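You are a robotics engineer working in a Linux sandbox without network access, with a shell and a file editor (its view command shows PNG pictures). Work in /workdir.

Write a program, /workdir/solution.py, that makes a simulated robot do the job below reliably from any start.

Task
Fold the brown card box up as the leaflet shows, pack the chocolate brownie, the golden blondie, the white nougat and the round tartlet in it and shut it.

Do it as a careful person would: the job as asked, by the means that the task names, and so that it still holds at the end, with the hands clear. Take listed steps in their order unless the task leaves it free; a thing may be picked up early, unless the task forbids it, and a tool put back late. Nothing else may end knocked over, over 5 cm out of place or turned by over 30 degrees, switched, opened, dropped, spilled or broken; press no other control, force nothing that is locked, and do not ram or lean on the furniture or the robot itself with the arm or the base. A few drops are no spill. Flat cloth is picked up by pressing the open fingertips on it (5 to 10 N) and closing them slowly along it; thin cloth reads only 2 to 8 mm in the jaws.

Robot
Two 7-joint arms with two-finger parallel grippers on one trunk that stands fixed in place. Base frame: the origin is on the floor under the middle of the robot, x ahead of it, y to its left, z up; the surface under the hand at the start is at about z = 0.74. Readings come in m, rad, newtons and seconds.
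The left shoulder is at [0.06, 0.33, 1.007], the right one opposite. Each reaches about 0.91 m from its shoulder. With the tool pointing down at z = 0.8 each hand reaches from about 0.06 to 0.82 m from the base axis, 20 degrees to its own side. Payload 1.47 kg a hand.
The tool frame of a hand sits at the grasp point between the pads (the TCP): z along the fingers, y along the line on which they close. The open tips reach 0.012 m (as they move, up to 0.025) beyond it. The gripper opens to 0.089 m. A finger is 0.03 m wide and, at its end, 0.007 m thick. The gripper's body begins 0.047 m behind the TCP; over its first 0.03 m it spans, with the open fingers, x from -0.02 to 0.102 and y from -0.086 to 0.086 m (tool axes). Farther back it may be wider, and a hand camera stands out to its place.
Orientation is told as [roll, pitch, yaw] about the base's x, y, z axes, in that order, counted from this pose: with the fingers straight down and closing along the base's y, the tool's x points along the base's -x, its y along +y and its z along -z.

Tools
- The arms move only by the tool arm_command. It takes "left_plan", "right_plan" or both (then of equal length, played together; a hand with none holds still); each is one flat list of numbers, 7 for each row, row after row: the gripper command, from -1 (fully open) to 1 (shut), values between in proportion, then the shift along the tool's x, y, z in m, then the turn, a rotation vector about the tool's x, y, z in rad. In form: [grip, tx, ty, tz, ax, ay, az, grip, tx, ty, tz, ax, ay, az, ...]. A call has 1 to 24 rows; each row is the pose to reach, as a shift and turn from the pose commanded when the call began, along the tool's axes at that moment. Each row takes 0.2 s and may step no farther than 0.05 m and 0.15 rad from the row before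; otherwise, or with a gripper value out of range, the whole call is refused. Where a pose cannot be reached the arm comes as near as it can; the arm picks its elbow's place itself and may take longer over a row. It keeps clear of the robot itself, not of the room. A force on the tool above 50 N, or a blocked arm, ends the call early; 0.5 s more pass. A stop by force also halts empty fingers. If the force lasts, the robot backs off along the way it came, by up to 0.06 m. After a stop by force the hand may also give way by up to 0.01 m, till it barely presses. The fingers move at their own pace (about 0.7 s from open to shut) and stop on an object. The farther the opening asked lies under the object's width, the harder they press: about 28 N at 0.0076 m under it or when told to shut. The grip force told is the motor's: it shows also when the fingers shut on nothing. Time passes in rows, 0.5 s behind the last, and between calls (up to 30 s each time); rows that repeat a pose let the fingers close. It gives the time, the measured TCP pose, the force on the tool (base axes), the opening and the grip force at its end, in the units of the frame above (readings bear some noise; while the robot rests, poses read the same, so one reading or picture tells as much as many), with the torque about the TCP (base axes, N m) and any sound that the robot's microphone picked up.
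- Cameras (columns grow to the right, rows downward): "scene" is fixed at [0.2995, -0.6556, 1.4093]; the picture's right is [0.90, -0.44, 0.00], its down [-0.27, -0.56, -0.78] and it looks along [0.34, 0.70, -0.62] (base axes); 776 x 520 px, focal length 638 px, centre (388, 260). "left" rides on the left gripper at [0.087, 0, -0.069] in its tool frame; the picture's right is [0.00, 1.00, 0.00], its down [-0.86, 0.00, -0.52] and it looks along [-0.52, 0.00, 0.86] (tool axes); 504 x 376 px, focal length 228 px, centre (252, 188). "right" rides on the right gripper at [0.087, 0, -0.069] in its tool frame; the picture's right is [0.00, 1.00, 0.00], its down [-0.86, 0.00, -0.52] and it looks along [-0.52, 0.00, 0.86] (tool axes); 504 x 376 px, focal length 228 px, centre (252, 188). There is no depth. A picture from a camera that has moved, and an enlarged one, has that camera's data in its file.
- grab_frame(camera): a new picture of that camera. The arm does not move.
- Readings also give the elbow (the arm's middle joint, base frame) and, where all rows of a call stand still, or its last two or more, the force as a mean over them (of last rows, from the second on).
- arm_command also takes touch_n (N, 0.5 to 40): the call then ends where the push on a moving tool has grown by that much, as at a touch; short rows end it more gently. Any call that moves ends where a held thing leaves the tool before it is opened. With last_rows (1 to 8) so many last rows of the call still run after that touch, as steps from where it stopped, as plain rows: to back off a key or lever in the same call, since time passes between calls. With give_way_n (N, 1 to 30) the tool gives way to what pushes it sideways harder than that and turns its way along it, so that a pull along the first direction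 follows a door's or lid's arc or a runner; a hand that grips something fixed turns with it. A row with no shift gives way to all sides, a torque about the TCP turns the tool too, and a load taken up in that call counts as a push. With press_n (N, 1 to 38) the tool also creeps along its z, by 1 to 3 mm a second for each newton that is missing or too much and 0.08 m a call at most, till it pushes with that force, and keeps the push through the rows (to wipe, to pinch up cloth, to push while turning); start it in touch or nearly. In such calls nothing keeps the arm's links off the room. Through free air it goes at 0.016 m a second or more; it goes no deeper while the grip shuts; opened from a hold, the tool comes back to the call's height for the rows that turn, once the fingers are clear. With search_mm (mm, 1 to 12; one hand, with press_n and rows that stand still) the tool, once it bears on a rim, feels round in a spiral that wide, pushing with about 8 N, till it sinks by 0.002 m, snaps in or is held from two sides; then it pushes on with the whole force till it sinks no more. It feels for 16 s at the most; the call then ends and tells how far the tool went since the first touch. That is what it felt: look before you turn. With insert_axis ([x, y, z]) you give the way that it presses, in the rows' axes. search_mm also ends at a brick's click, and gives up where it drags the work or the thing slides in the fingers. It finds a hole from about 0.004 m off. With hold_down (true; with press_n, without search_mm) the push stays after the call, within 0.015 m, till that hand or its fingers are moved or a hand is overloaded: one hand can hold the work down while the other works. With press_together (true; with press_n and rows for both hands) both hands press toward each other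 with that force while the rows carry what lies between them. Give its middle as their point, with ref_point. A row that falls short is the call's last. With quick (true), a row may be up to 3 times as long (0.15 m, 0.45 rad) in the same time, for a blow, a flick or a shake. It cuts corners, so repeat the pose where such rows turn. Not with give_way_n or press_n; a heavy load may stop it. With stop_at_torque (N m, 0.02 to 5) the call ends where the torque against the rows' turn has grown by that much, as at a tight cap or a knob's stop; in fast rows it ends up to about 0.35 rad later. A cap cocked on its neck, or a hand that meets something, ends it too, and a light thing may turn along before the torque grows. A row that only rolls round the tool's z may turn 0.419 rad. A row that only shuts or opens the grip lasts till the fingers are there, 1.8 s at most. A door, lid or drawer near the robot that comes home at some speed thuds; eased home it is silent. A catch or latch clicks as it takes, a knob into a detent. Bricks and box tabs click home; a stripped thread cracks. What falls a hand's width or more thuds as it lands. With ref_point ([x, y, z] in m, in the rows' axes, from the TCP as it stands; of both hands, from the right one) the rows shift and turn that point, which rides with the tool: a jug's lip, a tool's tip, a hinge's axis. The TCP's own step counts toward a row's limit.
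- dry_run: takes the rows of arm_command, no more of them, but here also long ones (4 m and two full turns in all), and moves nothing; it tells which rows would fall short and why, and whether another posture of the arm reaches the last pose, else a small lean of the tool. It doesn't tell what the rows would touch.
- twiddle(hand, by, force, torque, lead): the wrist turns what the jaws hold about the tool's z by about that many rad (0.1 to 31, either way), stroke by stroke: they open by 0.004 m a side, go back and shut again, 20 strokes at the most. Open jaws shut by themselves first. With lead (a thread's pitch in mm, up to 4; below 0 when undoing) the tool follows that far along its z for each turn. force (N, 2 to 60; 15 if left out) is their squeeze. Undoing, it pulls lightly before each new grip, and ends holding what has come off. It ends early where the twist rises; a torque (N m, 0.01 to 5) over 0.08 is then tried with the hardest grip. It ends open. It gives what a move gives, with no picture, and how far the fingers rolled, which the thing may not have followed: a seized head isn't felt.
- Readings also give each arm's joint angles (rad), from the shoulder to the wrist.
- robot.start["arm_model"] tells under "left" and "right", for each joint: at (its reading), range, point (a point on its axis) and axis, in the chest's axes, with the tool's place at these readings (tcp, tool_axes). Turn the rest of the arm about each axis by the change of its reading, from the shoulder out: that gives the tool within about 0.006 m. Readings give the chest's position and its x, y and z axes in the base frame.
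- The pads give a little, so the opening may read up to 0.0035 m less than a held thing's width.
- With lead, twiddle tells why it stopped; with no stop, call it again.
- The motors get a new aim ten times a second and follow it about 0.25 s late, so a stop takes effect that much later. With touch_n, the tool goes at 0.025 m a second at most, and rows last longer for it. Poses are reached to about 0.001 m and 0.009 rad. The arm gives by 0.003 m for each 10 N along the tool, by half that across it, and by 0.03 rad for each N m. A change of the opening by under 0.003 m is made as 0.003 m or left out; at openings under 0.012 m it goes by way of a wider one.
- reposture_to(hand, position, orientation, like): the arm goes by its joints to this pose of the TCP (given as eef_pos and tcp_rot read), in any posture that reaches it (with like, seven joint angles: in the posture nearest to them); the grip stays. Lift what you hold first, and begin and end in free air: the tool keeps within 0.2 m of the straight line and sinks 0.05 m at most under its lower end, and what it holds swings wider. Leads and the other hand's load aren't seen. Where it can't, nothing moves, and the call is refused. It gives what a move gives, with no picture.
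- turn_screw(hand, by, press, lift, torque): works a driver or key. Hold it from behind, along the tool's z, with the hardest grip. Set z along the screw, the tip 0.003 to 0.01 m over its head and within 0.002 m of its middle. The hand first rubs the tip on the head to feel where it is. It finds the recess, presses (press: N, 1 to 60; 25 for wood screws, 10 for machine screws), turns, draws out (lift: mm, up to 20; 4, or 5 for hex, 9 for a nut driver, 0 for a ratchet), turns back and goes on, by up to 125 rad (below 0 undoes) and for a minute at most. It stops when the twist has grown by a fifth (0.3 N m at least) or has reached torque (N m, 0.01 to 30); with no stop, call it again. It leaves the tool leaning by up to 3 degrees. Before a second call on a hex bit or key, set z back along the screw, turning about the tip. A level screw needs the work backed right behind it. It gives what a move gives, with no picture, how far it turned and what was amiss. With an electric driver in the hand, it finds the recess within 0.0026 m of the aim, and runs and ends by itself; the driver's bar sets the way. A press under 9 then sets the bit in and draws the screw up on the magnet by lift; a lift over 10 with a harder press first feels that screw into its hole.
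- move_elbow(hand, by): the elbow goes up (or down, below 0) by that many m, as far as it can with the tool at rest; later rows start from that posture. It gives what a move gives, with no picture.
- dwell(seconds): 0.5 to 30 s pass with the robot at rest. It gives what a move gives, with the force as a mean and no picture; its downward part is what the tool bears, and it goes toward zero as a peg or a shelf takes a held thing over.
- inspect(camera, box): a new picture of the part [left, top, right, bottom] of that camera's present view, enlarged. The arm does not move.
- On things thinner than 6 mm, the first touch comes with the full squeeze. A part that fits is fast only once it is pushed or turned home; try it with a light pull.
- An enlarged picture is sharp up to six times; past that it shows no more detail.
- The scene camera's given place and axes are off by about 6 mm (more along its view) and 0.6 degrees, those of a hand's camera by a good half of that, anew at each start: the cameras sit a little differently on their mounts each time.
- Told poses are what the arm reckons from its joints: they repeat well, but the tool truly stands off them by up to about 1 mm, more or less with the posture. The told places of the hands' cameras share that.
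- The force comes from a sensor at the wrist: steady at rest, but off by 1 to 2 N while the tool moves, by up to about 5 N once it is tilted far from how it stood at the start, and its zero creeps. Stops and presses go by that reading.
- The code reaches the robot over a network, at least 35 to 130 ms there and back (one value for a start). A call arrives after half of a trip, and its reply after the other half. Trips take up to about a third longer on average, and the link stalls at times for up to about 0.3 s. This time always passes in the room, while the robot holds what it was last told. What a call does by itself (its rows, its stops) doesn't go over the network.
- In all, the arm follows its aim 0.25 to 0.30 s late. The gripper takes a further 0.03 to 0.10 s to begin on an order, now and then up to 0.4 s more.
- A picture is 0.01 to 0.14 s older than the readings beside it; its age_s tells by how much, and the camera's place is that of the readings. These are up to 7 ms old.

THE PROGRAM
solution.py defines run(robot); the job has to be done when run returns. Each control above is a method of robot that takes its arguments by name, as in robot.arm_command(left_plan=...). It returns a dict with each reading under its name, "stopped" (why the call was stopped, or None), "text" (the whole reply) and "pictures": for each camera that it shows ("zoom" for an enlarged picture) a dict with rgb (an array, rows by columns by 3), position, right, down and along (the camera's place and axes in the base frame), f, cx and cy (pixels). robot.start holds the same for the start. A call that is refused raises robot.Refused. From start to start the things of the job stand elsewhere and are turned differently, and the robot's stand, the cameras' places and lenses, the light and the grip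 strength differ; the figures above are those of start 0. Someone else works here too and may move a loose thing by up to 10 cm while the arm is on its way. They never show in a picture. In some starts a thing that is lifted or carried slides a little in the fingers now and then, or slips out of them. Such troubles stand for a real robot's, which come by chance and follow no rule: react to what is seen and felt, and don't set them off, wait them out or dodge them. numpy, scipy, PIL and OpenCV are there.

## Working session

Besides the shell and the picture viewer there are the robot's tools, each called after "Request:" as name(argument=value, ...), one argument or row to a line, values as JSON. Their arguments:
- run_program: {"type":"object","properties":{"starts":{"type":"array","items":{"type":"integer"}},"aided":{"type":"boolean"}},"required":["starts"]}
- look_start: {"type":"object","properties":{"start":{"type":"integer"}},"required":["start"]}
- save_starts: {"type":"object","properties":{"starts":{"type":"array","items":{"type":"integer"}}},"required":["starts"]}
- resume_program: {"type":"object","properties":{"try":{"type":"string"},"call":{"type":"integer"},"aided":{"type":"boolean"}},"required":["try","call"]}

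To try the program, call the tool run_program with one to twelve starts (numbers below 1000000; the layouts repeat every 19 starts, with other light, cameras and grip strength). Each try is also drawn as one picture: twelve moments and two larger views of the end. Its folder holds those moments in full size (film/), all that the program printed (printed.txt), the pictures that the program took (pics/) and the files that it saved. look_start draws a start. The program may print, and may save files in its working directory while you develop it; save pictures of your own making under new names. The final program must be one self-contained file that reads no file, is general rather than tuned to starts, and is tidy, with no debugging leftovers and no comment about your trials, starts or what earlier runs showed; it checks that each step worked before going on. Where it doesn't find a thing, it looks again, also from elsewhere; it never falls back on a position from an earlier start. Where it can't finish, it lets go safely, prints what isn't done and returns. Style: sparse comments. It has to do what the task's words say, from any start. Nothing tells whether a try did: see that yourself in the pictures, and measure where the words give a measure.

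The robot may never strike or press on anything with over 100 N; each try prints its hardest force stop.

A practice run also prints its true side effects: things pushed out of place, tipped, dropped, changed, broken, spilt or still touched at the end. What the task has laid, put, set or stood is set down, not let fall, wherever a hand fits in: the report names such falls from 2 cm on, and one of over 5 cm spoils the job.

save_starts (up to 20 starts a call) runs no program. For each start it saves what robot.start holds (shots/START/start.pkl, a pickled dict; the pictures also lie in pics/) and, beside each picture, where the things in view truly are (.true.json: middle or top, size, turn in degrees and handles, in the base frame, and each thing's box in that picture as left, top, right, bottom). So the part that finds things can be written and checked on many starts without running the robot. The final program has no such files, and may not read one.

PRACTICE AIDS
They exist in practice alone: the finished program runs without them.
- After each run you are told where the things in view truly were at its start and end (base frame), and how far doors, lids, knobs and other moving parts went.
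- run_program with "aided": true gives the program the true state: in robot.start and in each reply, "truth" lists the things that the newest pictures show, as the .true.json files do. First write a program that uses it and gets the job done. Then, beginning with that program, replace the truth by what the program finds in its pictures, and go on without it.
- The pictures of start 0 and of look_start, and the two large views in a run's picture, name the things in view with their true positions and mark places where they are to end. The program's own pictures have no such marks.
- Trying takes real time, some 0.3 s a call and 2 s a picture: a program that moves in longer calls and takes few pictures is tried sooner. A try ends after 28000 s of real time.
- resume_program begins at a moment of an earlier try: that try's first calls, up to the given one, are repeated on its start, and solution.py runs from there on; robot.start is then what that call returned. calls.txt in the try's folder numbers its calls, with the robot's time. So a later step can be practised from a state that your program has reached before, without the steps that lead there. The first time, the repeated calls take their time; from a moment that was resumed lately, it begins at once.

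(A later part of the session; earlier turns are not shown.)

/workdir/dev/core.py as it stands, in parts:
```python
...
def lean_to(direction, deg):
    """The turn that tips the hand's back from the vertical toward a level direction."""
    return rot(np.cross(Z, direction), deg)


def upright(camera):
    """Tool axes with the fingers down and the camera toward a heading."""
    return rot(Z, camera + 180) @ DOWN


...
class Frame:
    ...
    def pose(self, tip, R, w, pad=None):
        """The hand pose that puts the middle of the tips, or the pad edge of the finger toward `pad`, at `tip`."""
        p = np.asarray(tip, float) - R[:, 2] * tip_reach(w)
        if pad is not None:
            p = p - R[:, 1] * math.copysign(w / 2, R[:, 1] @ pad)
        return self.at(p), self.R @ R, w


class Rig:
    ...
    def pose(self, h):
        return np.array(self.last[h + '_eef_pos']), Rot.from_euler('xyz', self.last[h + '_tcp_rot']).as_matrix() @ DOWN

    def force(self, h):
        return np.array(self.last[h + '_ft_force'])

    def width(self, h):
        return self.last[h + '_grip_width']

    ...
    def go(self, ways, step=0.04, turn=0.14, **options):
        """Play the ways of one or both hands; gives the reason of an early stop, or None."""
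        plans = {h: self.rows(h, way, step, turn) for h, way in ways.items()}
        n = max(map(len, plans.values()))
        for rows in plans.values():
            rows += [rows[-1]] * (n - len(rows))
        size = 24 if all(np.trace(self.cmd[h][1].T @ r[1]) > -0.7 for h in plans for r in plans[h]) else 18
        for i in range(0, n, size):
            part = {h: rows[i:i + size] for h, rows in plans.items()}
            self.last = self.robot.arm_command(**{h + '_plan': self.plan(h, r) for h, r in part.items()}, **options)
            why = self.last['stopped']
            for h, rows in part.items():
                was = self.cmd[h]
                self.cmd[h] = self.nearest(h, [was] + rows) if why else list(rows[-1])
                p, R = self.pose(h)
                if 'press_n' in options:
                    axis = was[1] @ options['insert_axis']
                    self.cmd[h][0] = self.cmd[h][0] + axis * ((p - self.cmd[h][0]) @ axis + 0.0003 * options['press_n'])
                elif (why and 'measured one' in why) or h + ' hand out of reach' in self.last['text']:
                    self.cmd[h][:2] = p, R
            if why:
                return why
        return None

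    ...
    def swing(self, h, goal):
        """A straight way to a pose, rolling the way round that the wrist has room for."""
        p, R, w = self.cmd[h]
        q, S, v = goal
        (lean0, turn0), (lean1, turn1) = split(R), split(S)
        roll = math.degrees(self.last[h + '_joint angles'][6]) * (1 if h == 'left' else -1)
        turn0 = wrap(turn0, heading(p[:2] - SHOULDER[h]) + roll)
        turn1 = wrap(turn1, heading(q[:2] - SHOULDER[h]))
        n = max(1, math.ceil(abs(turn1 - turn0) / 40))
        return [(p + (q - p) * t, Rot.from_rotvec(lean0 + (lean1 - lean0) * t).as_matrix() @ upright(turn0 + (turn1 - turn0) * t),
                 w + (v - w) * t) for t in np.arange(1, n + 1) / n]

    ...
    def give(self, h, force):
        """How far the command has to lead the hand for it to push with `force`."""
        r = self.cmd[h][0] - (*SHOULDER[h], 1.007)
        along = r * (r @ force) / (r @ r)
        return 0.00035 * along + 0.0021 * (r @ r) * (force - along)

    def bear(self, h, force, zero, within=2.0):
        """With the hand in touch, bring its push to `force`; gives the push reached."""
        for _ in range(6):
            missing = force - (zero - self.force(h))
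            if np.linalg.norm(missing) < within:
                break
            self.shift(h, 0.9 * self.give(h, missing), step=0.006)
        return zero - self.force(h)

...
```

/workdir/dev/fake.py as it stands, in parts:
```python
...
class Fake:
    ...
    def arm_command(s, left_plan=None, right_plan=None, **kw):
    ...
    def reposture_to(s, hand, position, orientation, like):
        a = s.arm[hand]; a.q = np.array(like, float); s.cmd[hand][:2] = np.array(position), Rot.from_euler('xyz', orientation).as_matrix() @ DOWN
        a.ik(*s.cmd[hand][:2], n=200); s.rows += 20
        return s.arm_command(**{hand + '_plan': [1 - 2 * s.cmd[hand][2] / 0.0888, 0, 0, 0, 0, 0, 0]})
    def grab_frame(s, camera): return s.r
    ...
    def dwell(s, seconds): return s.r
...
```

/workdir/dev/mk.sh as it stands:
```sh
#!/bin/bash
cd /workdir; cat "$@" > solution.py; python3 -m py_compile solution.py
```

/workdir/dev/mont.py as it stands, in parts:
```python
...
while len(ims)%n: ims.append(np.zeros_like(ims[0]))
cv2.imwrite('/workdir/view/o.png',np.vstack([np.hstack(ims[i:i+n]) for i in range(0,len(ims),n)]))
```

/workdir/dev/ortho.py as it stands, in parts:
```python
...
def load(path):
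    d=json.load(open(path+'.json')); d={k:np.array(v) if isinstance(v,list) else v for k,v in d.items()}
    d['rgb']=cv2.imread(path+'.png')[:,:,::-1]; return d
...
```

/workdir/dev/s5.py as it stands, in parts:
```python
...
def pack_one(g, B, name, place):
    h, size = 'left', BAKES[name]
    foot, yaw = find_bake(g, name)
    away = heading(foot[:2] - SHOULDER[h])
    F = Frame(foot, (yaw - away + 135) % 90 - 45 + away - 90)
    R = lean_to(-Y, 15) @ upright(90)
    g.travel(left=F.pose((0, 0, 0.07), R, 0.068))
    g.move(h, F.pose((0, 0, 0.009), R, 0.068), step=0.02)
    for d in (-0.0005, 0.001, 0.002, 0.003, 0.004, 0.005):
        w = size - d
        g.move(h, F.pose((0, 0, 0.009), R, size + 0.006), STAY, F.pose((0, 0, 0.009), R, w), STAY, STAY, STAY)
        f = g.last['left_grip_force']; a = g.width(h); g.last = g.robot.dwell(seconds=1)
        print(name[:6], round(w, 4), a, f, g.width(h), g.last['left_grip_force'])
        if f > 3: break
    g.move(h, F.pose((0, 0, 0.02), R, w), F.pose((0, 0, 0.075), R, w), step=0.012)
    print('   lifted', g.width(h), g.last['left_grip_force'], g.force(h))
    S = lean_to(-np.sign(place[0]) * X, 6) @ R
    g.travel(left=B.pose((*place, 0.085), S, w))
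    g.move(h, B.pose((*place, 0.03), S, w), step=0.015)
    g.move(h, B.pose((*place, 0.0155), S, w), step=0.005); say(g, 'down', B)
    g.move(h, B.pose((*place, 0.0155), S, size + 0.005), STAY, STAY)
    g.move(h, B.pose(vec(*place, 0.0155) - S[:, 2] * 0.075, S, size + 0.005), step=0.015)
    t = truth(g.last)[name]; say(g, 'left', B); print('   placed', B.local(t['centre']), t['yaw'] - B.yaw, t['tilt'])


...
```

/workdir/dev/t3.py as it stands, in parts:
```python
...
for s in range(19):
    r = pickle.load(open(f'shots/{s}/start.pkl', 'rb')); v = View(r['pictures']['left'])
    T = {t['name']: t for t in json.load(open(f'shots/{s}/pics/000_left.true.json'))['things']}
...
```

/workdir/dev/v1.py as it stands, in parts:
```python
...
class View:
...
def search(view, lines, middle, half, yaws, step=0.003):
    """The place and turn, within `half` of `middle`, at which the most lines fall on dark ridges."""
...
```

```bash
cd /workdir; cat runs/034_start0/printed.txt | cut -c1-170; echo ------; cat runs/027_start0/printed.txt | cut -c1-170 | head -50; echo -----;  cat runs/035_start0/printed.txt | cut -c1-170 | head -30
```

```text
pre: lbe=96 lfe=88 ls=76 rbe=94 rfe=87 rs=76 box[0.551, -0.171, 0.741] -98.0 0 |l F[  0 -18   3] e[  5 -15  -3] w74 
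lift: iw=57 wt=8 box[0.552, -0.172, 0.741] -98.0 0 |l F[ -1 -10  13] e[ 5 -6  6] w73 
under: iw=25 wt=0 LIMl[ 1.4  0.5 -0.4  2.2 -0.5  0.3  2.9] 
up: fw=83 iw=44 wt=8 box[0.551, -0.172, 0.741] -98.0 0 |l F[ 1 -1  3] e[ 1 -1  1] w30 
over: fw=94 iw=66 lfe=110 rfe=108 wt=15 |l F[-2 -3  6] e[0 0 4] w25 
straddle: fw=89 iw=86 lfe=90 ls=78 rfe=90 rs=78 wt=10 |l F[0 0 4] e[ 0 -1  2] w44 
0.036: fw=91 iw=92 rfe=91 box[0.552, -0.172, 0.741] -98.0 0 |l F[0 1 8] e[0 2 5] w41 
0.034: iw=98 ls=80 rs=80 box[0.553, -0.172, 0.741] -98.0 0 |l F[-1  1 11] e[1 3 8] w38 
0.03: iw=105 |l F[-2  0 15] e[ 0  4 11] w36 
0.023: iw=112 ls=83 rs=83 wt=13 |l F[-3 -1 19] e[ 1  4 13] w31 
0.014: iw=116 rfe=90 wt=16 
0.007: iw=118 ls=85 rs=85 wt=26 |l F[-2  4 19] e[ 1  8 16] w23 
   MOVED in go 34 ['left'] [0.55, -0.171, 0.742] -97.0
0.0: iw=124 ls=87 rs=87 wt=49 box[0.55, -0.171, 0.742] -97.0 1 |l F[ 0  2 12] e[1 3 9] w12 
MARK ready t=232.5 fw=91 iw=120 lbe=96 lfe=90 ls=88 rbe=94 rfe=90 rs=88 wt=59 box[0.549, -0.172, 0.742] -97.0 0
press:  |l F[-1  0 12] e[2 2 8] w9 |r F[1 0 2] e[0 0 1] w0 
[-0.1 -0.5  1.6]
press:  |l F[-1  0 12] e[2 2 8] w9 |r F[ 1 -3  8] e[0 1 4] w0 
[-2.7 -1.1  8.5]
press:  box[0.549, -0.172, 0.741] -97.0 0 |l F[-1  0 11] e[2 2 8] w9 |r F[ 3 -5 15] e[0 1 7] w0 
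[-5.  -2.1 15.2]
press:  |l F[ 0  1 11] e[2 2 8] w9 |r F[ 3 -7 19] e[ 0  2 10] w0 
[-7.  -2.4 19.5]
press: iw=115 wt=64 |l F[ 0  2 10] e[2 2 7] w9 
[-8.5 -1.2 24.8]
press: iw=108 wt=72 box[0.549, -0.171, 0.741] -97.0 0 |l F[1 3 8] e[1 2 6] w10 
[-9.6 -2.  30.2]
   SOUND: heard: click, click
press: iw=101 wt=80 box[0.55, -0.171, 0.741] -97.0 0 |l F[2 4 7] e[1 2 6] w10 
[-10.5  -2.9  34.7]
press:  |l F[2 4 7] e[1 2 6] w10 
[-12.9  -2.9  39.7]
free:  box[0.549, -0.171, 0.742] -98.0 0 
------
lift: rs=43 box[0.552, -0.172, 0.741] -98.0 0 |r F[16 -2  8] e[10  2  4] w38 
end: rbe=-4 rfe=-4 rs=137 |r F[ 6 -4  9] e[3 0 5] w39 
lift: ls=44 rs=82 |l F[-16  -1  10] e[-13   4   3] w38 
end: lbe=-4 lfe=-4 ls=137 rs=82 |l F[-5 -3  9] e[-2  1  5] w41 
ear a: lfe=82 ls=82 rs=82 |r F[ 2  3 12] e[ 1  7 10] w0 
ear b: lfe=41 ls=80 rs=82 |r F[ 1  3 12] e[ 1  7 10] w0 
ear d: lfe=150 ls=84 rs=82 |r F[ 2  3 13] e[ 1  7 10] w0 
ear a: lbe=84 lfe=88 ls=92 rs=82 |r F[ 1  3 13] e[ 1  6 10] w0 
ear b: lbe=42 lfe=88 ls=82 rs=82 |r F[ 1  2 12] e[ 1  6 10] w0 
ear d: lbe=162 lfe=88 ls=85 rs=82 |r F[ 1  2 13] e[ 1  6 10] w0 
ear a: lbe=96 lfe=88 ls=76 rfe=80 rs=82 box[0.551, -0.172, 0.741] -98.0 0 |l F[ 0 -1 15] e[ 2  4 13] w0 
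ear b: lbe=96 lfe=88 ls=76 rfe=39 rs=79 |l F[ 0 -1 16] e[ 2  4 13] w0 
ear d: lbe=96 lfe=88 ls=76 rfe=150 rs=84 |l F[ 0 -1 15] e[ 2  4 13] w0 
ear a: lbe=96 lfe=88 ls=76 rbe=88 rfe=87 rs=92 |l F[ 0 -1 15] e[ 2  4 13] w0 
ear b: lbe=96 lfe=88 ls=76 rbe=43 rfe=87 rs=82 |l F[ 0 -1 16] e[ 2  4 13] w0 
ear d: lbe=96 lfe=88 ls=76 rbe=160 rfe=87 rs=84 |l F[ 0 -1 15] e[ 2  4 13] w0 |r F[ 2 -1  0] e[ 0 -1 -1] w20 
tray: lbe=96 lfe=88 ls=76 rbe=94 rfe=87 rs=76 box[0.55, -0.172, 0.742] -98.0 0 
lift: lbe=96 lfe=88 ls=76 rbe=94 rfe=87 rs=76 box[0.551, -0.171, 0.741] -98.0 0 
under: lbe=96 lfe=88 ls=76 rbe=94 rfe=87 rs=76 
up: lbe=96 lfe=88 ls=76 rbe=94 rfe=87 rs=76 
15: lbe=96 lfe=88 ls=76 rbe=94 rfe=87 rs=76 
30: lbe=96 lfe=88 ls=76 rbe=94 rfe=87 rs=76 
45: lbe=96 lfe=88 ls=76 rbe=94 rfe=87 rs=76 |l F[1 0 0] e[-2 -1 -1] w46 
60: lbe=96 lfe=88 ls=76 rbe=94 rfe=87 rs=76 |l F[1 0 0] e[-1 -1 -2] w46 
75: lbe=96 lfe=88 ls=76 rbe=94 rfe=87 rs=76 
90: lbe=96 lfe=88 ls=76 rbe=94 rfe=87 rs=76 
0.035: lbe=96 lfe=88 ls=76 rbe=94 rfe=87 rs=76 
0.033: lbe=96 lfe=88 ls=76 rbe=94 rfe=87 rs=76 
0.029: lbe=96 lfe=88 ls=76 rbe=94 rfe=87 rs=76 
0.022: lbe=96 lfe=88 ls=76 rbe=94 rfe=87 rs=76 |l F[0 0 0] e[-1 -1 -2] w24 
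0.014: lbe=96 lfe=88 ls=76 rbe=94 rfe=87 rs=76 |l F[0 0 1] e[-1 -1 -2] w16 
0.007: lbe=96 lfe=88 ls=76 rbe=94 rfe=87 rs=76 
free: lbe=96 lfe=88 ls=76 rbe=94 rfe=87 rs=76 
-----
drag 1 ((0, 0), (0.1, 0.2))
press: fw=90 iw=100 lbe=96 lfe=90 ls=89 rbe=94 rfe=90 rs=89 wt=79 box[0.549, -0.171, 0.741] -97.0 0 |l F[-1  0  9] e[ 1 -2  7] w0 |r F[-2 -1  9] e[2 0 8] w0 
   MOVED in go 6 ['left', 'right'] [0.585, -0.113, 0.741] -112.0
dragged:  box[0.585, -0.113, 0.741] -112.0 0 |l F[-3  1  9] e[ 0 -2  7] w0 |r F[ 2 -3  5] e[ 0 -1  2] w0 
   wanted [ 0.5891 -0.1017  0.74  ] -190.0
drag 1 ((0, 0), (0.1, 0.2))
press:  box[0.586, -0.113, 0.741] -112.0 0 |l F[0 0 8] e[ 1 -2  6] w0 |r F[ 0 -1  6] e[2 0 7] w0 
   MOVED in go 13 ['left', 'right'] [0.594, -0.101, 0.741] -118.0
dragged:  box[0.594, -0.101, 0.741] -118.0 0 |l F[-2  4 11] e[ 1 -1  6] w0 |r F[ 0 -1  2] e[0 0 0] w0 
   wanted [ 0.5891 -0.1017  0.74  ] -190.0
drag 1 ((0, 0), (0.1, 0.2))
press:  |l F[-1  1  8] e[2 0 8] w0 |r F[ 0 -1  8] e[3 0 7] w0 
   MOVED in go 21 ['left', 'right'] [0.596, -0.098, 0.741] -121.0
dragged:  box[0.596, -0.098, 0.741] -121.0 0 |l F[-1  4 11] e[2 1 9] w0 |r F[ 1 -1  2] e[0 1 1] w0 
   wanted [ 0.5891 -0.1017  0.74  ] -190.0
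drag 1 ((0, 0), (0.1, 0.2))
press:  |l F[-1  1  9] e[1 0 7] w0 |r F[ 0 -1  7] e[2 0 6] w0 
   MOVED in go 29 ['left', 'right'] [0.597, -0.097, 0.741] -124.0
dragged:  box[0.597, -0.097, 0.741] -124.0 0 |l F[-2  4 12] e[3 1 7] w0 |r F[ 0 -1  2] e[0 0 0] w0 
   wanted [ 0.5891 -0.1017  0.74  ] -190.0
drag 1 ((0, 0), (0.06, 0.245))
press:  box[0.596, -0.096, 0.741] -124.0 0 |l F[-1  0  9] e[ 1 -1  7] w0 |r F[0 0 7] e[2 0 9] w0 
   MOVED in go 36 ['left', 'right'] [0.594, -0.098, 0.741] -133.0
dragged:  box[0.594, -0.098, 0.741] -133.0 0 |l F[-3  4 11] e[2 1 7] w0 |r F[1 0 2] e[-1  0  3] w0 
   wanted [ 0.5891 -0.1017  0.74  ] -190.0
drag 1 ((0, 0), (0.06, 0.245))
press:  |l F[ 0 -1  8] e[ 0 -2  7] w0 |r F[-1  0  8] e[3 1 7] w0 
   MOVED in go 43 ['left', 'right'] [0.593, -0.099, 0.741] -142.0
dragged:  box[0.593, -0.099, 0.741] -142.0 0 |l F[-1  4 10] e[1 0 7] w0 |r F[2 0 3] e[1 0 2] w0 
   wanted [ 0.5891 -0.1017  0.74  ] -190.0
```

```bash
cd /workdir; mkdir -p dev/old; mv dev/e?.py dev/r?.py dev/lib?.py dev/old*_s4.py dev/scan.py dev/old/ ; cat > dev/a0.py <<'E'
"""Fold the card box from its flat blank, pack the four bakes in it and shut it."""
import math
import re

import cv2
import numpy as np
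from scipy.optimize import least_squares
from scipy.spatial.transform import Rotation as Rot

X, Y, Z = np.eye(3)
TABLE = 0.74
DOWN = np.diag([-1.0, 1.0, -1.0])
OPEN = 0.0888
HALF_FINGER = 0.015
CAMERA = np.array([0.087, 0, -0.069])
HANDS = ('left', 'right')
SHOULDER = {'left': (0.06, 0.33), 'right': (0.06, -0.33)}
STAY = (None, None, None)


class Failed(Exception):
    pass


# Geometry; all angles are in degrees.

def vec(*a):
    return np.array(a, float)


def norm(a):
    return float(np.linalg.norm(a))


def sin(deg):
    return math.sin(math.radians(deg))


def cos(deg):
    return math.cos(math.radians(deg))


def rot(axis, deg):
    return Rot.from_rotvec(axis / norm(axis) * math.radians(deg)).as_matrix()


def wrap(deg, about=0.0, period=360):
    return (deg - about + period / 2) % period - period / 2 + about


def heading(v):
    return math.degrees(math.atan2(v[1], v[0]))


def toward(deg):
    return vec(cos(deg), sin(deg), 0)


def shares(n):
    return np.arange(1, n + 1) / n


def tip_reach(w):
    """How far the fingertips stand beyond the grasp point at an opening."""
    return float(np.interp(w, [0, 0.02, 0.04, 0.05, 0.06, 0.075, OPEN],
                           [0.0245, 0.0252, 0.0245, 0.0232, 0.0215, 0.0178, 0.0130]))


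def upright(camera):
    """Tool axes with the fingers down and the camera toward a heading."""
    return rot(Z, camera + 180) @ DOWN


def lean_to(direction, deg):
    """The turn that tips the hand's back from the vertical toward a level direction."""
    return rot(np.cross(Z, direction), deg)


def split(R):
    """Tool axes as a lean (rotation vector) and the heading of the camera."""
    axis = np.cross(Z, -R[:, 2])
    lean = axis / max(norm(axis), 1e-9) * math.atan2(norm(axis), -R[2, 2])
    return lean, heading(Rot.from_rotvec(-lean).apply(R[:, 0]))


class Frame:
    def __init__(self, origin, yaw):
        self.put(origin, yaw)

    def put(self, origin, yaw):
        self.o, self.yaw, self.R = np.array(origin, float), yaw, rot(Z, yaw)

    def at(self, p):
        return self.o + np.asarray(p) @ self.R.T

    def local(self, p):
        return (p - self.o) @ self.R

    def pose(self, tip, R, w, pad=None):
        """The hand pose that puts the middle of the tips, or the pad edge of the finger toward `pad`, at `tip`."""
        p = np.asarray(tip, float) - R[:, 2] * tip_reach(w)
        if pad is not None:
            p = p - R[:, 1] * math.copysign(w / 2, R[:, 1] @ pad)
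        return self.at(p), self.R @ R, w


def pinned(point, place, yaw, tip=0.0):
    """The frame that has its own `point` at `place`, tipped about its x axis."""
    F = Frame(place, yaw)
    F.R = F.R @ rot(X, tip)
    F.o = F.at(-point)
    return F


# The arms

class Rig:
    """Both arms, driven by ways: lists of (position, axes, opening) in the base frame, None for no change."""

    def __init__(self, robot):
        self.robot, self.last, self.clicks = robot, robot.start, 0
        self.cmd = {h: [*self.pose(h), self.width(h)] for h in HANDS}
        self.mount = {h: np.zeros(6) for h in HANDS}

    def pose(self, h):
        return np.array(self.last[h + '_eef_pos']), Rot.from_euler('xyz', self.last[h + '_tcp_rot']).as_matrix() @ DOWN

    def force(self, h):
        return np.array(self.last[h + '_ft_force'])

    def width(self, h):
        return self.last[h + '_grip_width']

    def squeeze(self, h):
        return self.last[h + '_grip_force']

    def sync(self, h):
        self.cmd[h][:2] = self.pose(h)

    def rows(self, h, way, step):
        p, R, w = self.cmd[h]
        out = []
        for q, S, v in way:
            q, S, v = p if q is None else q, R if S is None else S, w if v is None else v
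            turn = Rot.from_matrix(R.T @ S).as_rotvec()
            for t in shares(max(1, math.ceil(max(norm(q - p) / step, norm(turn) / 0.14) - 1e-6))):
                out.append((p + (q - p) * t, R @ Rot.from_rotvec(turn * t).as_matrix(), w + (v - w) * t))
            p, R, w = q, S, v
        return out

    def plan(self, h, rows):
        p, R, _ = self.cmd[h]
        return [float(x) for q, S, w in rows
                for x in (np.clip(1 - 2 * w / OPEN, -1, 1), *(R.T @ (q - p)), *Rot.from_matrix(R.T @ S).as_rotvec())]

    def go(self, ways, step=0.04, **options):
        """Play the ways of one or both hands; gives the reason of an early stop, or None."""
        for _ in range(60):
            plans = {h: self.rows(h, way, step) for h, way in ways.items()}
            wide = any(np.trace(self.cmd[h][1].T @ row[1]) < -0.7 for h in plans for row in plans[h][:24])
            n = min(max(map(len, plans.values())), 18 if wide else 24)
            part = {h: (rows + rows[-1:] * n)[:n] for h, rows in plans.items()}
            self.last = self.robot.arm_command(**{h + '_plan': self.plan(h, rows) for h, rows in part.items()}, **options)
            text, why = self.last['text'], self.last['stopped']
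            self.clicks += sum(line.count('click') for line in text.splitlines() if line.startswith('heard'))
            for h, rows in part.items():
                was, self.cmd[h] = self.cmd[h], list(rows[-1])
                if why or 'press_n' in options or h + ' hand out of reach' in text:
                    self.sync(h)
            if why:
                row = re.search(r'row (\d+)', why)
                n = min(n, int(row.group(1))) if row else n
                for h, rows in part.items():
                    self.cmd[h][2] = rows[n - 1][2]
                if 'left the tool' not in why:
                    return why
            elif all(len(rows) <= n for rows in plans.values()):
                return None
            ways = {h: rows[n:] or rows[-1:] for h, rows in plans.items()}
        return 'the way does not end'

    def move(self, h, *way, **options):
        return self.go({h: way}, **options)

    def shift(self, h, d, **options):
        return self.move(h, (self.cmd[h][0] + d, None, None), **options)

    def swing(self, h, goal):
        """A straight way to a pose, rolling the way round that the wrist has room for."""
        (p, R, w), (q, S, v) = self.cmd[h], goal
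        (lean0, turn0), (lean1, turn1) = split(R), split(S)
        roll = math.degrees(self.last[h + '_joint angles'][6]) * (1 if h == 'left' else -1)
        turn0 = wrap(turn0, heading(p[:2] - SHOULDER[h]) + roll)
        turn1 = wrap(turn1, heading(q[:2] - SHOULDER[h]))
        return [(p + (q - p) * t, Rot.from_rotvec(lean0 + (lean1 - lean0) * t).as_matrix() @ upright(turn0 + (turn1 - turn0) * t),
                 w + (v - w) * t) for t in shares(max(1, math.ceil(abs(turn1 - turn0) / 40)))]

    def travel(self, **goals):
        why = self.go({h: self.swing(h, goal) + [STAY] for h, goal in goals.items()})
        for h in goals:
            self.sync(h)
        return why

    def give(self, h, force):
        """How far the command has to lead the hand for it to push with `force`."""
        r = self.cmd[h][0] - (*SHOULDER[h], 1.007)
        along = r * (r @ force) / (r @ r)
        return 0.00035 * along + 0.0021 * (r @ r) * (force - along)

    def bear(self, h, force, zero, within=2.0):
        """With the hand in touch, bring its push to `force`; gives the push reached."""
        for _ in range(6):
            missing = force - (zero - self.force(h))
            if norm(missing) < within:
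                break
            self.shift(h, 0.9 * self.give(h, missing), step=0.006)
        return zero - self.force(h)

    def wait(self, seconds):
        self.last = self.robot.dwell(seconds=seconds)

    def reposture(self, h, p, R):
        self.last = self.robot.reposture_to(hand=h, position=list(map(float, p)), like=[-0.5, 0.5, 0.8, 1.6, -0.4, 1.3, 0.0],
                                            orientation=Rot.from_matrix(R @ DOWN).as_euler('xyz').tolist())
        self.sync(h)

    def look(self, h):
        return View(self.robot.grab_frame(camera=h)['pictures'][h], self.mount[h])


def looking(target, camera, height, lean=0.0, w=OPEN):
    """A hand pose whose camera stands `height` over `target` and shows it clear of the fingers."""
    R = lean_to(-toward(camera), lean) @ upright(camera)
    return target + height * (Z + toward(camera) * sin(16 - lean)) - R @ CAMERA, R, w
E
cat > dev/d0.py <<'E'


import pickle
SHOTS = []
def keep(g, h, tag):
    r = g.robot.grab_frame(camera=h)
    SHOTS.append(dict(tag=tag, hand=h, pic={k: (np.array(v) if k == 'rgb' else v) for k, v in r['pictures'][h].items()}, truth=r.get('truth', []), w=g.width(h)))
    return {t['name']: t for t in r.get('truth', [])}

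def run(robot):
    g = Rig(robot)
    high = lean_to(-X, 30) @ upright(0)
    for h, y in (('left', 0.25), ('right', -0.3)):
        g.reposture(h, (0.45, y, 1.0), upright(0))
    g.travel(left=(vec(0.44, 0.2, 1.1), high, OPEN), right=(vec(0.44, -0.2, 1.1), high, OPEN))
    T = keep(g, 'left', 'survey'); T.update(keep(g, 'right', 'survey'))
    R = lean_to(-Y, 15) @ upright(90)
    for name in ('chocolate brownie', 'golden blondie', 'white nougat', 'round tartlet'):
        t = T[name]; foot = vec(*t['centre'][:2], 0.75)
        F = Frame(foot, wrap(t['yaw'], heading(foot[:2] - SHOULDER['left']) - 90, 90))
        g.travel(left=F.pose((0.004, -0.005, 0.07), R, 0.068))
        U = keep(g, 'left', name)
        for k in U:
            if k in T and math.dist(U[k].get('centre', (0,)), T[k].get('centre', (0,))) > 0.003: print('MOVED', k, T[k]['centre'], U[k]['centre'], 'at', name)
        T.update(U)
    b = T['brown card box']; B = Frame((*b['centre'][:2], TABLE), b['yaw']); m = B.at((0, 0.06, 0))
    for cam, z in ((0, 0.3), (-60, 0.22), (55, 0.24)):
        g.travel(**{h: looking(m + (-0.03, s * 0.12, 0), cam, z, 10) for h, s in zip(HANDS, (1, -1))})
        for h in HANDS:
            U = keep(g, h, 'cal')
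        print(U['brown card box']['centre'] if 'brown card box' in U else None, g.last['stopped'], end=' ')
    pickle.dump(SHOTS, open('shots.pkl', 'wb'))
E
dev/mk.sh dev/a0.py dev/d0.py
```

```text
(no output)
```

Request:
run_program(
  starts=[1,2,3,4],
  aided=true,
)

```text
start 1: the program ran to its end; ended at 26 s after 22 calls; force stops 0; side effects: none; picture: runs/047_start1/film.png
truly, at the start (base frame, m): brown card box middle [0.587, -0.208, 0.741], turned 154.0 degrees; chocolate brownie middle [0.429, 0.156, 0.76], turned -23.0 degrees; brown card box inside top [0.586, -0.209, 0.743], turned 154.0 degrees; golden blondie middle [0.509, 0.116, 0.76], turned -33.0 degrees; white nougat middle [0.47, 0.237, 0.76], turned -30.0 degrees; round tartlet middle [0.55, 0.196, 0.76], turned -27.0 degrees; brown card box right back ear middle [0.446, -0.248, 0.741], turned to 0.0 degrees (shut 90.0, open 0.0); brown card box right side middle [0.489, -0.16, 0.741], turned to 0.0 degrees (shut 90.0, open 0.0); brown card box right lid wing middle [0.412, -0.34, 0.741], turned to 0.0 degrees (shut 90.0, open 0.0); brown card box back wall middle [0.543, -0.297, 0.741], turned to -0.0 degrees (shut 90.0, open 0.0); brown card box right front ear middle [0.534, -0.068, 0.741], turned to -0.0 degrees (shut 90.0, open 0.0); brown card box lid middle [0.502, -0.381, 0.741], turned to 0.0 degrees (shut 90.0, open 0.0); square board middle [0.49, 0.176, 0.745], turned -27.0 degrees; brown card box front wall middle [0.631, -0.119, 0.741], turned to -0.0 degrees (shut 90.0, open 0.0); brown card box wall top middle [0.642, -0.096, 0.741], turned to -0.0 degrees (shut 90.0, open 0.0); brown card box lid flap middle [0.462, -0.462, 0.741], turned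 to 0.0 degrees (shut 90.0, open 0.0)
truly, at the end (base frame, m): brown card box middle [0.587, -0.208, 0.741], turned 154.0 degrees; chocolate brownie middle [0.429, 0.156, 0.76], turned -23.0 degrees; brown card box inside top [0.586, -0.209, 0.743], turned 154.0 degrees; golden blondie middle [0.509, 0.116, 0.76], turned -33.0 degrees; white nougat middle [0.47, 0.237, 0.76], turned -30.0 degrees; round tartlet middle [0.55, 0.196, 0.76], turned -27.0 degrees; brown card box right side middle [0.489, -0.16, 0.741], turned to 0.0 degrees (shut 90.0, open 0.0); brown card box lid middle [0.502, -0.381, 0.741], turned to 0.0 degrees (shut 90.0, open 0.0); brown card box lid flap middle [0.462, -0.462, 0.741], turned to 0.0 degrees (shut 90.0, open 0.0); brown card box left lid wing middle [0.59, -0.428, 0.741], turned to 0.0 degrees (shut 90.0, open 0.0); brown card box right back ear middle [0.446, -0.248, 0.741], turned to 0.0 degrees (shut 90.0, open 0.0); brown card box right front ear middle [0.534, -0.068, 0.741], turned to -0.0 degrees (shut 90.0, open 0.0); brown card box right lid wing middle [0.412, -0.34, 0.741], turned to 0.0 degrees (shut 90.0, open 0.0); brown card box back wall middle [0.543, -0.297, 0.741], turned to -0.0 degrees (shut 90.0, open 0.0); brown card box front wall middle [0.631, -0.119, 0.741], turned to -0.0 degrees (shut 90.0, open 0.0); brown card box left back ear middle [0.641, -0.344, 0.741], turned to 0.0 degrees (shut 90.0, open 0.0)
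truly, parts that move: brown card box right back ear turns from 90 (shut) to 0 (open) degrees: 0 at the start, 0 to 0 on the way, 0 at the end; brown card box right side turns from 90 (shut) to 0 (open) degrees: 0 at the start, 0 to 0 on the way, 0 at the end; brown card box right lid wing turns from 90 (shut) to 0 (open) degrees: 0 at the start, 0 to 0 on the way, 0 at the end; brown card box back wall turns from 90 (shut) to 0 (open) degrees: -0 at the start, -0 to -0 on the way, -0 at the end; brown card box right front ear turns from 90 (shut) to 0 (open) degrees: -0 at the start, -0 to -0 on the way, -0 at the end; brown card box lid turns from 90 (shut) to 0 (open) degrees: 0 at the start, 0 to 0 on the way, 0 at the end; brown card box front wall turns from 90 (shut) to 0 (open) degrees: -0 at the start, -0 to -0 on the way, -0 at the end; brown card box wall top turns from 90 (shut) to 0 (open) degrees: -0 at the start, -0 to -0 on the way, -0 at the end
[0.587, -0.208, 0.741] None [0.587, -0.208, 0.741] None [0.587, -0.208, 0.741] None

start 2: the program ran to its end; ended at 25 s after 22 calls; force stops 0; side effects: none; picture: runs/047_start2/film.png
truly, at the start (base frame, m): brown card box middle [0.539, -0.055, 0.741], turned -86.0 degrees; chocolate brownie middle [0.549, 0.183, 0.76], turned 7.0 degrees; brown card box inside top [0.541, -0.055, 0.743], turned -86.0 degrees; golden blondie middle [0.639, 0.188, 0.76], turned -3.0 degrees; white nougat middle [0.544, 0.273, 0.76], turned 0.0 degrees; round tartlet middle [0.633, 0.278, 0.76], turned 3.0 degrees; brown card box inner wall middle [0.389, -0.064, 0.741], turned to -0.0 degrees (shut 90.0, open 0.0); brown card box wall top middle [0.414, -0.063, 0.741], turned to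 -0.0 degrees (shut 90.0, open 0.0); brown card box front wall middle [0.44, -0.061, 0.741], turned to -0.0 degrees (shut 90.0, open 0.0); brown card box right front ear middle [0.445, -0.17, 0.741], turned to -0.0 degrees (shut 90.0, open 0.0); brown card box left front ear middle [0.431, 0.048, 0.741], turned to -0.0 degrees (shut 90.0, open 0.0); square board middle [0.591, 0.231, 0.745], turned 3.0 degrees; brown card box right side middle [0.546, -0.164, 0.741], turned to 0.0 degrees (shut 90.0, open 0.0); brown card box left side middle [0.533, 0.054, 0.741], turned to 0.0 degrees (shut 90.0, open 0.0); brown card box back wall middle [0.638, -0.049, 0.741], turned to -0.0 degrees (shut 90.0, open 0.0); brown card box right back ear middle [0.645, -0.158, 0.741], turned to 0.0 degrees (shut 90.0, open 0.0)
truly, at the end (base frame, m): brown card box middle [0.539, -0.055, 0.741], turned -86.0 degrees; chocolate brownie middle [0.549, 0.183, 0.76], turned 7.0 degrees; brown card box inside top [0.541, -0.055, 0.743], turned -86.0 degrees; brown card box left side middle [0.533, 0.054, 0.741], turned to 0.0 degrees (shut 90.0, open 0.0); brown card box right side middle [0.546, -0.164, 0.741], turned to 0.0 degrees (shut 90.0, open 0.0); brown card box left back ear middle [0.631, 0.06, 0.741], turned to 0.0 degrees (shut 90.0, open 0.0); brown card box right front ear middle [0.445, -0.17, 0.741], turned to -0.0 degrees (shut 90.0, open 0.0); brown card box left front ear middle [0.431, 0.048, 0.741], turned to -0.0 degrees (shut 90.0, open 0.0); brown card box right back ear middle [0.645, -0.158, 0.741], turned to 0.0 degrees (shut 90.0, open 0.0); brown card box back wall middle [0.638, -0.049, 0.741], turned to -0.0 degrees (shut 90.0, open 0.0); brown card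 box front wall middle [0.44, -0.061, 0.741], turned to -0.0 degrees (shut 90.0, open 0.0); brown card box wall top middle [0.414, -0.063, 0.741], turned to -0.0 degrees (shut 90.0, open 0.0); brown card box inner wall middle [0.389, -0.064, 0.741], turned to -0.0 degrees (shut 90.0, open 0.0); brown card box left lid wing middle [0.729, 0.056, 0.741], turned to 0.0 degrees (shut 90.0, open 0.0); brown card box lid middle [0.732, -0.043, 0.741], turned to 0.0 degrees (shut 90.0, open 0.0); square board middle [0.591, 0.231, 0.745], turned 3.0 degrees
truly, parts that move: brown card box inner wall turns from 90 (shut) to 0 (open) degrees: -0 at the start, -0 to -0 on the way, -0 at the end; brown card box wall top turns from 90 (shut) to 0 (open) degrees: -0 at the start, -0 to -0 on the way, -0 at the end; brown card box front wall turns from 90 (shut) to 0 (open) degrees: -0 at the start, -0 to -0 on the way, -0 at the end; brown card box right front ear turns from 90 (shut) to 0 (open) degrees: -0 at the start, -0 to -0 on the way, -0 at the end; brown card box left front ear turns from 90 (shut) to 0 (open) degrees: -0 at the start, -0 to -0 on the way, -0 at the end; brown card box right side turns from 90 (shut) to 0 (open) degrees: 0 at the start, 0 to 0 on the way, 0 at the end; brown card box left side turns from 90 (shut) to 0 (open) degrees: 0 at the start, 0 to 0 on the way, 0 at the end; brown card box back wall turns from 90 (shut) to 0 (open) degrees: -0 at the start, -0 to -0 on the way, -0 at the end
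[0.539, -0.055, 0.741] None [0.539, -0.055, 0.741] None [0.539, -0.055, 0.741] None

start 3: the program ran to its end; ended at 26 s after 22 calls; force stops 0; side effects: none; picture: runs/047_start3/film.png
truly, at the start (base frame, m): brown card box middle [0.493, -0.055, 0.741], turned -148.0 degrees; chocolate brownie middle [0.401, 0.326, 0.76], turned -67.0 degrees; brown card box inside top [0.494, -0.056, 0.743], turned -148.0 degrees; golden blondie middle [0.43, 0.241, 0.76], turned -77.0 degrees; white nougat middle [0.486, 0.356, 0.76], turned -74.0 degrees; round tartlet middle [0.515, 0.27, 0.76], turned -71.0 degrees; square board middle [0.458, 0.298, 0.745], turned -71.0 degrees; brown card box front wall middle [0.44, 0.029, 0.741], turned to -0.0 degrees (shut 90.0, open 0.0); brown card box wall top middle [0.426, 0.051, 0.741], turned to -0.0 degrees (shut 90.0, open 0.0); brown card box inner wall middle [0.413, 0.073, 0.741], turned to 0.0 degrees (shut 90.0, open 0.0); brown card box right front ear middle [0.347, -0.027, 0.741], turned to -0.0 degrees (shut 90.0, open 0.0); brown card box right side middle [0.4, -0.113, 0.741], turned to 0.0 degrees (shut 90.0, open 0.0); brown card box left front ear middle [0.531, 0.089, 0.741], turned to -0.0 degrees (shut 90.0, open 0.0); brown card box left side middle [0.585, 0.003, 0.741], turned to 0.0 degrees (shut 90.0, open 0.0); brown card box back wall middle [0.546, -0.139, 0.741], turned to -0.0 degrees (shut 90.0, open 0.0); brown card box right back ear middle [0.453, -0.196, 0.741], turned to 0.0 degrees (shut 90.0, open 0.0)
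truly, at the end (base frame, m): brown card box middle [0.493, -0.055, 0.741], turned -148.0 degrees; chocolate brownie middle [0.401, 0.326, 0.76], turned -67.0 degrees; brown card box inside top [0.494, -0.056, 0.743], turned -148.0 degrees; golden blondie middle [0.43, 0.241, 0.76], turned -77.0 degrees; white nougat middle [0.486, 0.356, 0.76], turned -74.0 degrees; round tartlet middle [0.515, 0.27, 0.76], turned -71.0 degrees; brown card box right lid wing middle [0.513, -0.274, 0.741], turned to 0.0 degrees (shut 90.0, open 0.0); brown card box front wall middle [0.44, 0.029, 0.741], turned to -0.0 degrees (shut 90.0, open 0.0); brown card box right back ear middle [0.453, -0.196, 0.741], turned to 0.0 degrees (shut 90.0, open 0.0); brown card box wall top middle [0.426, 0.051, 0.741], turned to -0.0 degrees (shut 90.0, open 0.0); brown card box right side middle [0.4, -0.113, 0.741], turned to 0.0 degrees (shut 90.0, open 0.0); brown card box inner wall middle [0.413, 0.073, 0.741], turned to 0.0 degrees (shut 90.0, open 0.0); brown card box right front ear middle [0.347, -0.027, 0.741], turned to -0.0 degrees (shut 90.0, open 0.0); brown card box left side middle [0.585, 0.003, 0.741], turned to 0.0 degrees (shut 90.0, open 0.0); brown card box left front ear middle [0.531, 0.089, 0.741], turned to -0.0 degrees (shut 90.0, open 0.0); brown card box back wall middle [0.546, -0.139, 0.741], turned to -0.0 degrees (shut 90.0, open 0.0)
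truly, parts that move: brown card box front wall turns from 90 (shut) to 0 (open) degrees: -0 at the start, -0 to -0 on the way, -0 at the end; brown card box wall top turns from 90 (shut) to 0 (open) degrees: -0 at the start, -0 to -0 on the way, -0 at the end; brown card box inner wall turns from 90 (shut) to 0 (open) degrees: 0 at the start, 0 to 0 on the way, 0 at the end; brown card box right front ear turns from 90 (shut) to 0 (open) degrees: -0 at the start, -0 to -0 on the way, -0 at the end; brown card box right side turns from 90 (shut) to 0 (open) degrees: 0 at the start, 0 to 0 on the way, 0 at the end; brown card box left front ear turns from 90 (shut) to 0 (open) degrees: -0 at the start, -0 to -0 on the way, -0 at the end; brown card box left side turns from 90 (shut) to 0 (open) degrees: 0 at the start, 0 to 0 on the way, 0 at the end; brown card box back wall turns from 90 (shut) to 0 (open) degrees: -0 at the start, -0 to -0 on the way, -0 at the end
[0.493, -0.055, 0.741] None [0.493, -0.055, 0.741] None [0.493, -0.055, 0.741] None

start 4: the program ran to its end; ended at 30 s after 22 calls; force stops 0; side effects: none; picture: runs/047_start4/film.png
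truly, at the start (base frame, m): brown card box middle [0.55, -0.148, 0.741], turned -176.0 degrees; chocolate brownie middle [0.402, 0.298, 0.76], turned -36.0 degrees; brown card box inside top [0.55, -0.15, 0.743], turned -176.0 degrees; golden blondie middle [0.47, 0.24, 0.76], turned -46.0 degrees; white nougat middle [0.459, 0.367, 0.76], turned -43.0 degrees; round tartlet middle [0.528, 0.309, 0.76], turned -40.0 degrees; brown card box right side middle [0.441, -0.155, 0.741], turned to 0.0 degrees (shut 90.0, open 0.0); brown card box right front ear middle [0.435, -0.054, 0.741], turned to -0.0 degrees (shut 90.0, open 0.0); brown card box front wall middle [0.544, -0.049, 0.741], turned to -0.0 degrees (shut 90.0, open 0.0); brown card box wall top middle [0.542, -0.023, 0.741], turned to -0.0 degrees (shut 90.0, open 0.0); brown card box right back ear middle [0.447, -0.254, 0.741], turned to 0.0 degrees (shut 90.0, open 0.0); brown card box inner wall middle [0.54, 0.002, 0.741], turned to 0.0 degrees (shut 90.0, open 0.0); square board middle [0.465, 0.304, 0.745], turned -40.0 degrees; brown card box back wall middle [0.556, -0.247, 0.741], turned to -0.0 degrees (shut 90.0, open 0.0); brown card box left side middle [0.659, -0.141, 0.741], turned to 0.0 degrees (shut 90.0, open 0.0); brown card box left front ear middle [0.652, -0.04, 0.741], turned to -0.0 degrees (shut 90.0, open 0.0)
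truly, at the end (base frame, m): brown card box middle [0.55, -0.148, 0.741], turned -176.0 degrees; chocolate brownie middle [0.432, 0.292, 0.76], turned -36.0 degrees; brown card box inside top [0.55, -0.15, 0.743], turned -176.0 degrees; golden blondie middle [0.47, 0.24, 0.76], turned -46.0 degrees; brown card box right lid wing middle [0.464, -0.35, 0.741], turned to 0.0 degrees (shut 90.0, open 0.0); brown card box right side middle [0.441, -0.155, 0.741], turned to 0.0 degrees (shut 90.0, open 0.0); brown card box lid middle [0.562, -0.341, 0.741], turned to 0.0 degrees (shut 90.0, open 0.0); brown card box front wall middle [0.544, -0.049, 0.741], turned to -0.0 degrees (shut 90.0, open 0.0); brown card box lid flap middle [0.568, -0.431, 0.741], turned to 0.0 degrees (shut 90.0, open 0.0); brown card box right front ear middle [0.435, -0.054, 0.741], turned to -0.0 degrees (shut 90.0, open 0.0); brown card box wall top middle [0.542, -0.023, 0.741], turned to -0.0 degrees (shut 90.0, open 0.0); brown card box right back ear middle [0.447, -0.254, 0.741], turned to 0.0 degrees (shut 90.0, open 0.0); brown card box back wall middle [0.556, -0.247, 0.741], turned to -0.0 degrees (shut 90.0, open 0.0); brown card box inner wall middle [0.54, 0.002, 0.741], turned to 0.0 degrees (shut 90.0, open 0.0); brown card box left side middle [0.659, -0.141, 0.741], turned to 0.0 degrees (shut 90.0, open 0.0); brown card box left lid wing middle [0.661, -0.338, 0.741], turned to 0.0 degrees (shut 90.0, open 0.0)
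truly, parts that move: brown card box right side turns from 90 (shut) to 0 (open) degrees: 0 at the start, 0 to 0 on the way, 0 at the end; brown card box right front ear turns from 90 (shut) to 0 (open) degrees: -0 at the start, -0 to -0 on the way, -0 at the end; brown card box front wall turns from 90 (shut) to 0 (open) degrees: -0 at the start, -0 to -0 on the way, -0 at the end; brown card box wall top turns from 90 (shut) to 0 (open) degrees: -0 at the start, -0 to -0 on the way, -0 at the end; brown card box right back ear turns from 90 (shut) to 0 (open) degrees: 0 at the start, 0 to 0 on the way, 0 at the end; brown card box inner wall turns from 90 (shut) to 0 (open) degrees: 0 at the start, 0 to 0 on the way, 0 at the end; brown card box back wall turns from 90 (shut) to 0 (open) degrees: -0 at the start, -0 to -0 on the way, -0 at the end; brown card box left side turns from 90 (shut) to 0 (open) degrees: 0 at the start, 0 to 0 on the way, 0 at the end
MOVED chocolate brownie [0.402, 0.298, 0.76] [0.432, 0.292, 0.76] at chocolate brownie
[0.55, -0.148, 0.741] None [0.55, -0.148, 0.741] None [0.55, -0.148, 0.741] None
```

```bash
ls /workdir/runs | tail -5; ls /workdir/runs/047*
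```

```text
046_start0
047_start1
047_start2
047_start3
047_start4
/workdir/runs/047_start1:
calls.txt
film
film.png
pics
printed.txt
shots.pkl
solution.py

/workdir/runs/047_start2:
calls.txt
film
film.png
pics
printed.txt
shots.pkl
solution.py

/workdir/runs/047_start3:
calls.txt
film
film.png
pics
printed.txt
shots.pkl
solution.py

/workdir/runs/047_start4:
calls.txt
film
film.png
pics
printed.txt
shots.pkl
solution.py
```

```bash
cd /workdir; cat > dev/show.py <<'E'
"""show.py cols scale tag_regex run_dirs..."""
import sys, pickle, re, cv2, numpy as np
n, k, pat = int(sys.argv[1]), float(sys.argv[2]), sys.argv[3]
ims = []
for d in sys.argv[4:]:
    for i, s in enumerate(pickle.load(open(d + '/shots.pkl', 'rb'))):
        if re.search(pat, f"{s['tag']} {s['hand']}"):
            im = cv2.resize(s['pic']['rgb'][..., ::-1], (int(504 * k), int(376 * k)), interpolation=cv2.INTER_AREA if k < 1 else cv2.INTER_CUBIC)
            cv2.putText(im, f"{d.split('start')[-1]}:{i} {s['tag']} {s['hand'][0]}", (4, 14), 0, 0.45, (0, 0, 255), 1); ims.append(im)
while len(ims) % n: ims.append(ims[0] * 0)
cv2.imwrite('/workdir/view/o.png', np.vstack([np.hstack(ims[i:i + n]) for i in range(0, len(ims), n)]))
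E
python3 dev/show.py 4 0.9 . runs/047_start4
```

```text
(no output)
```

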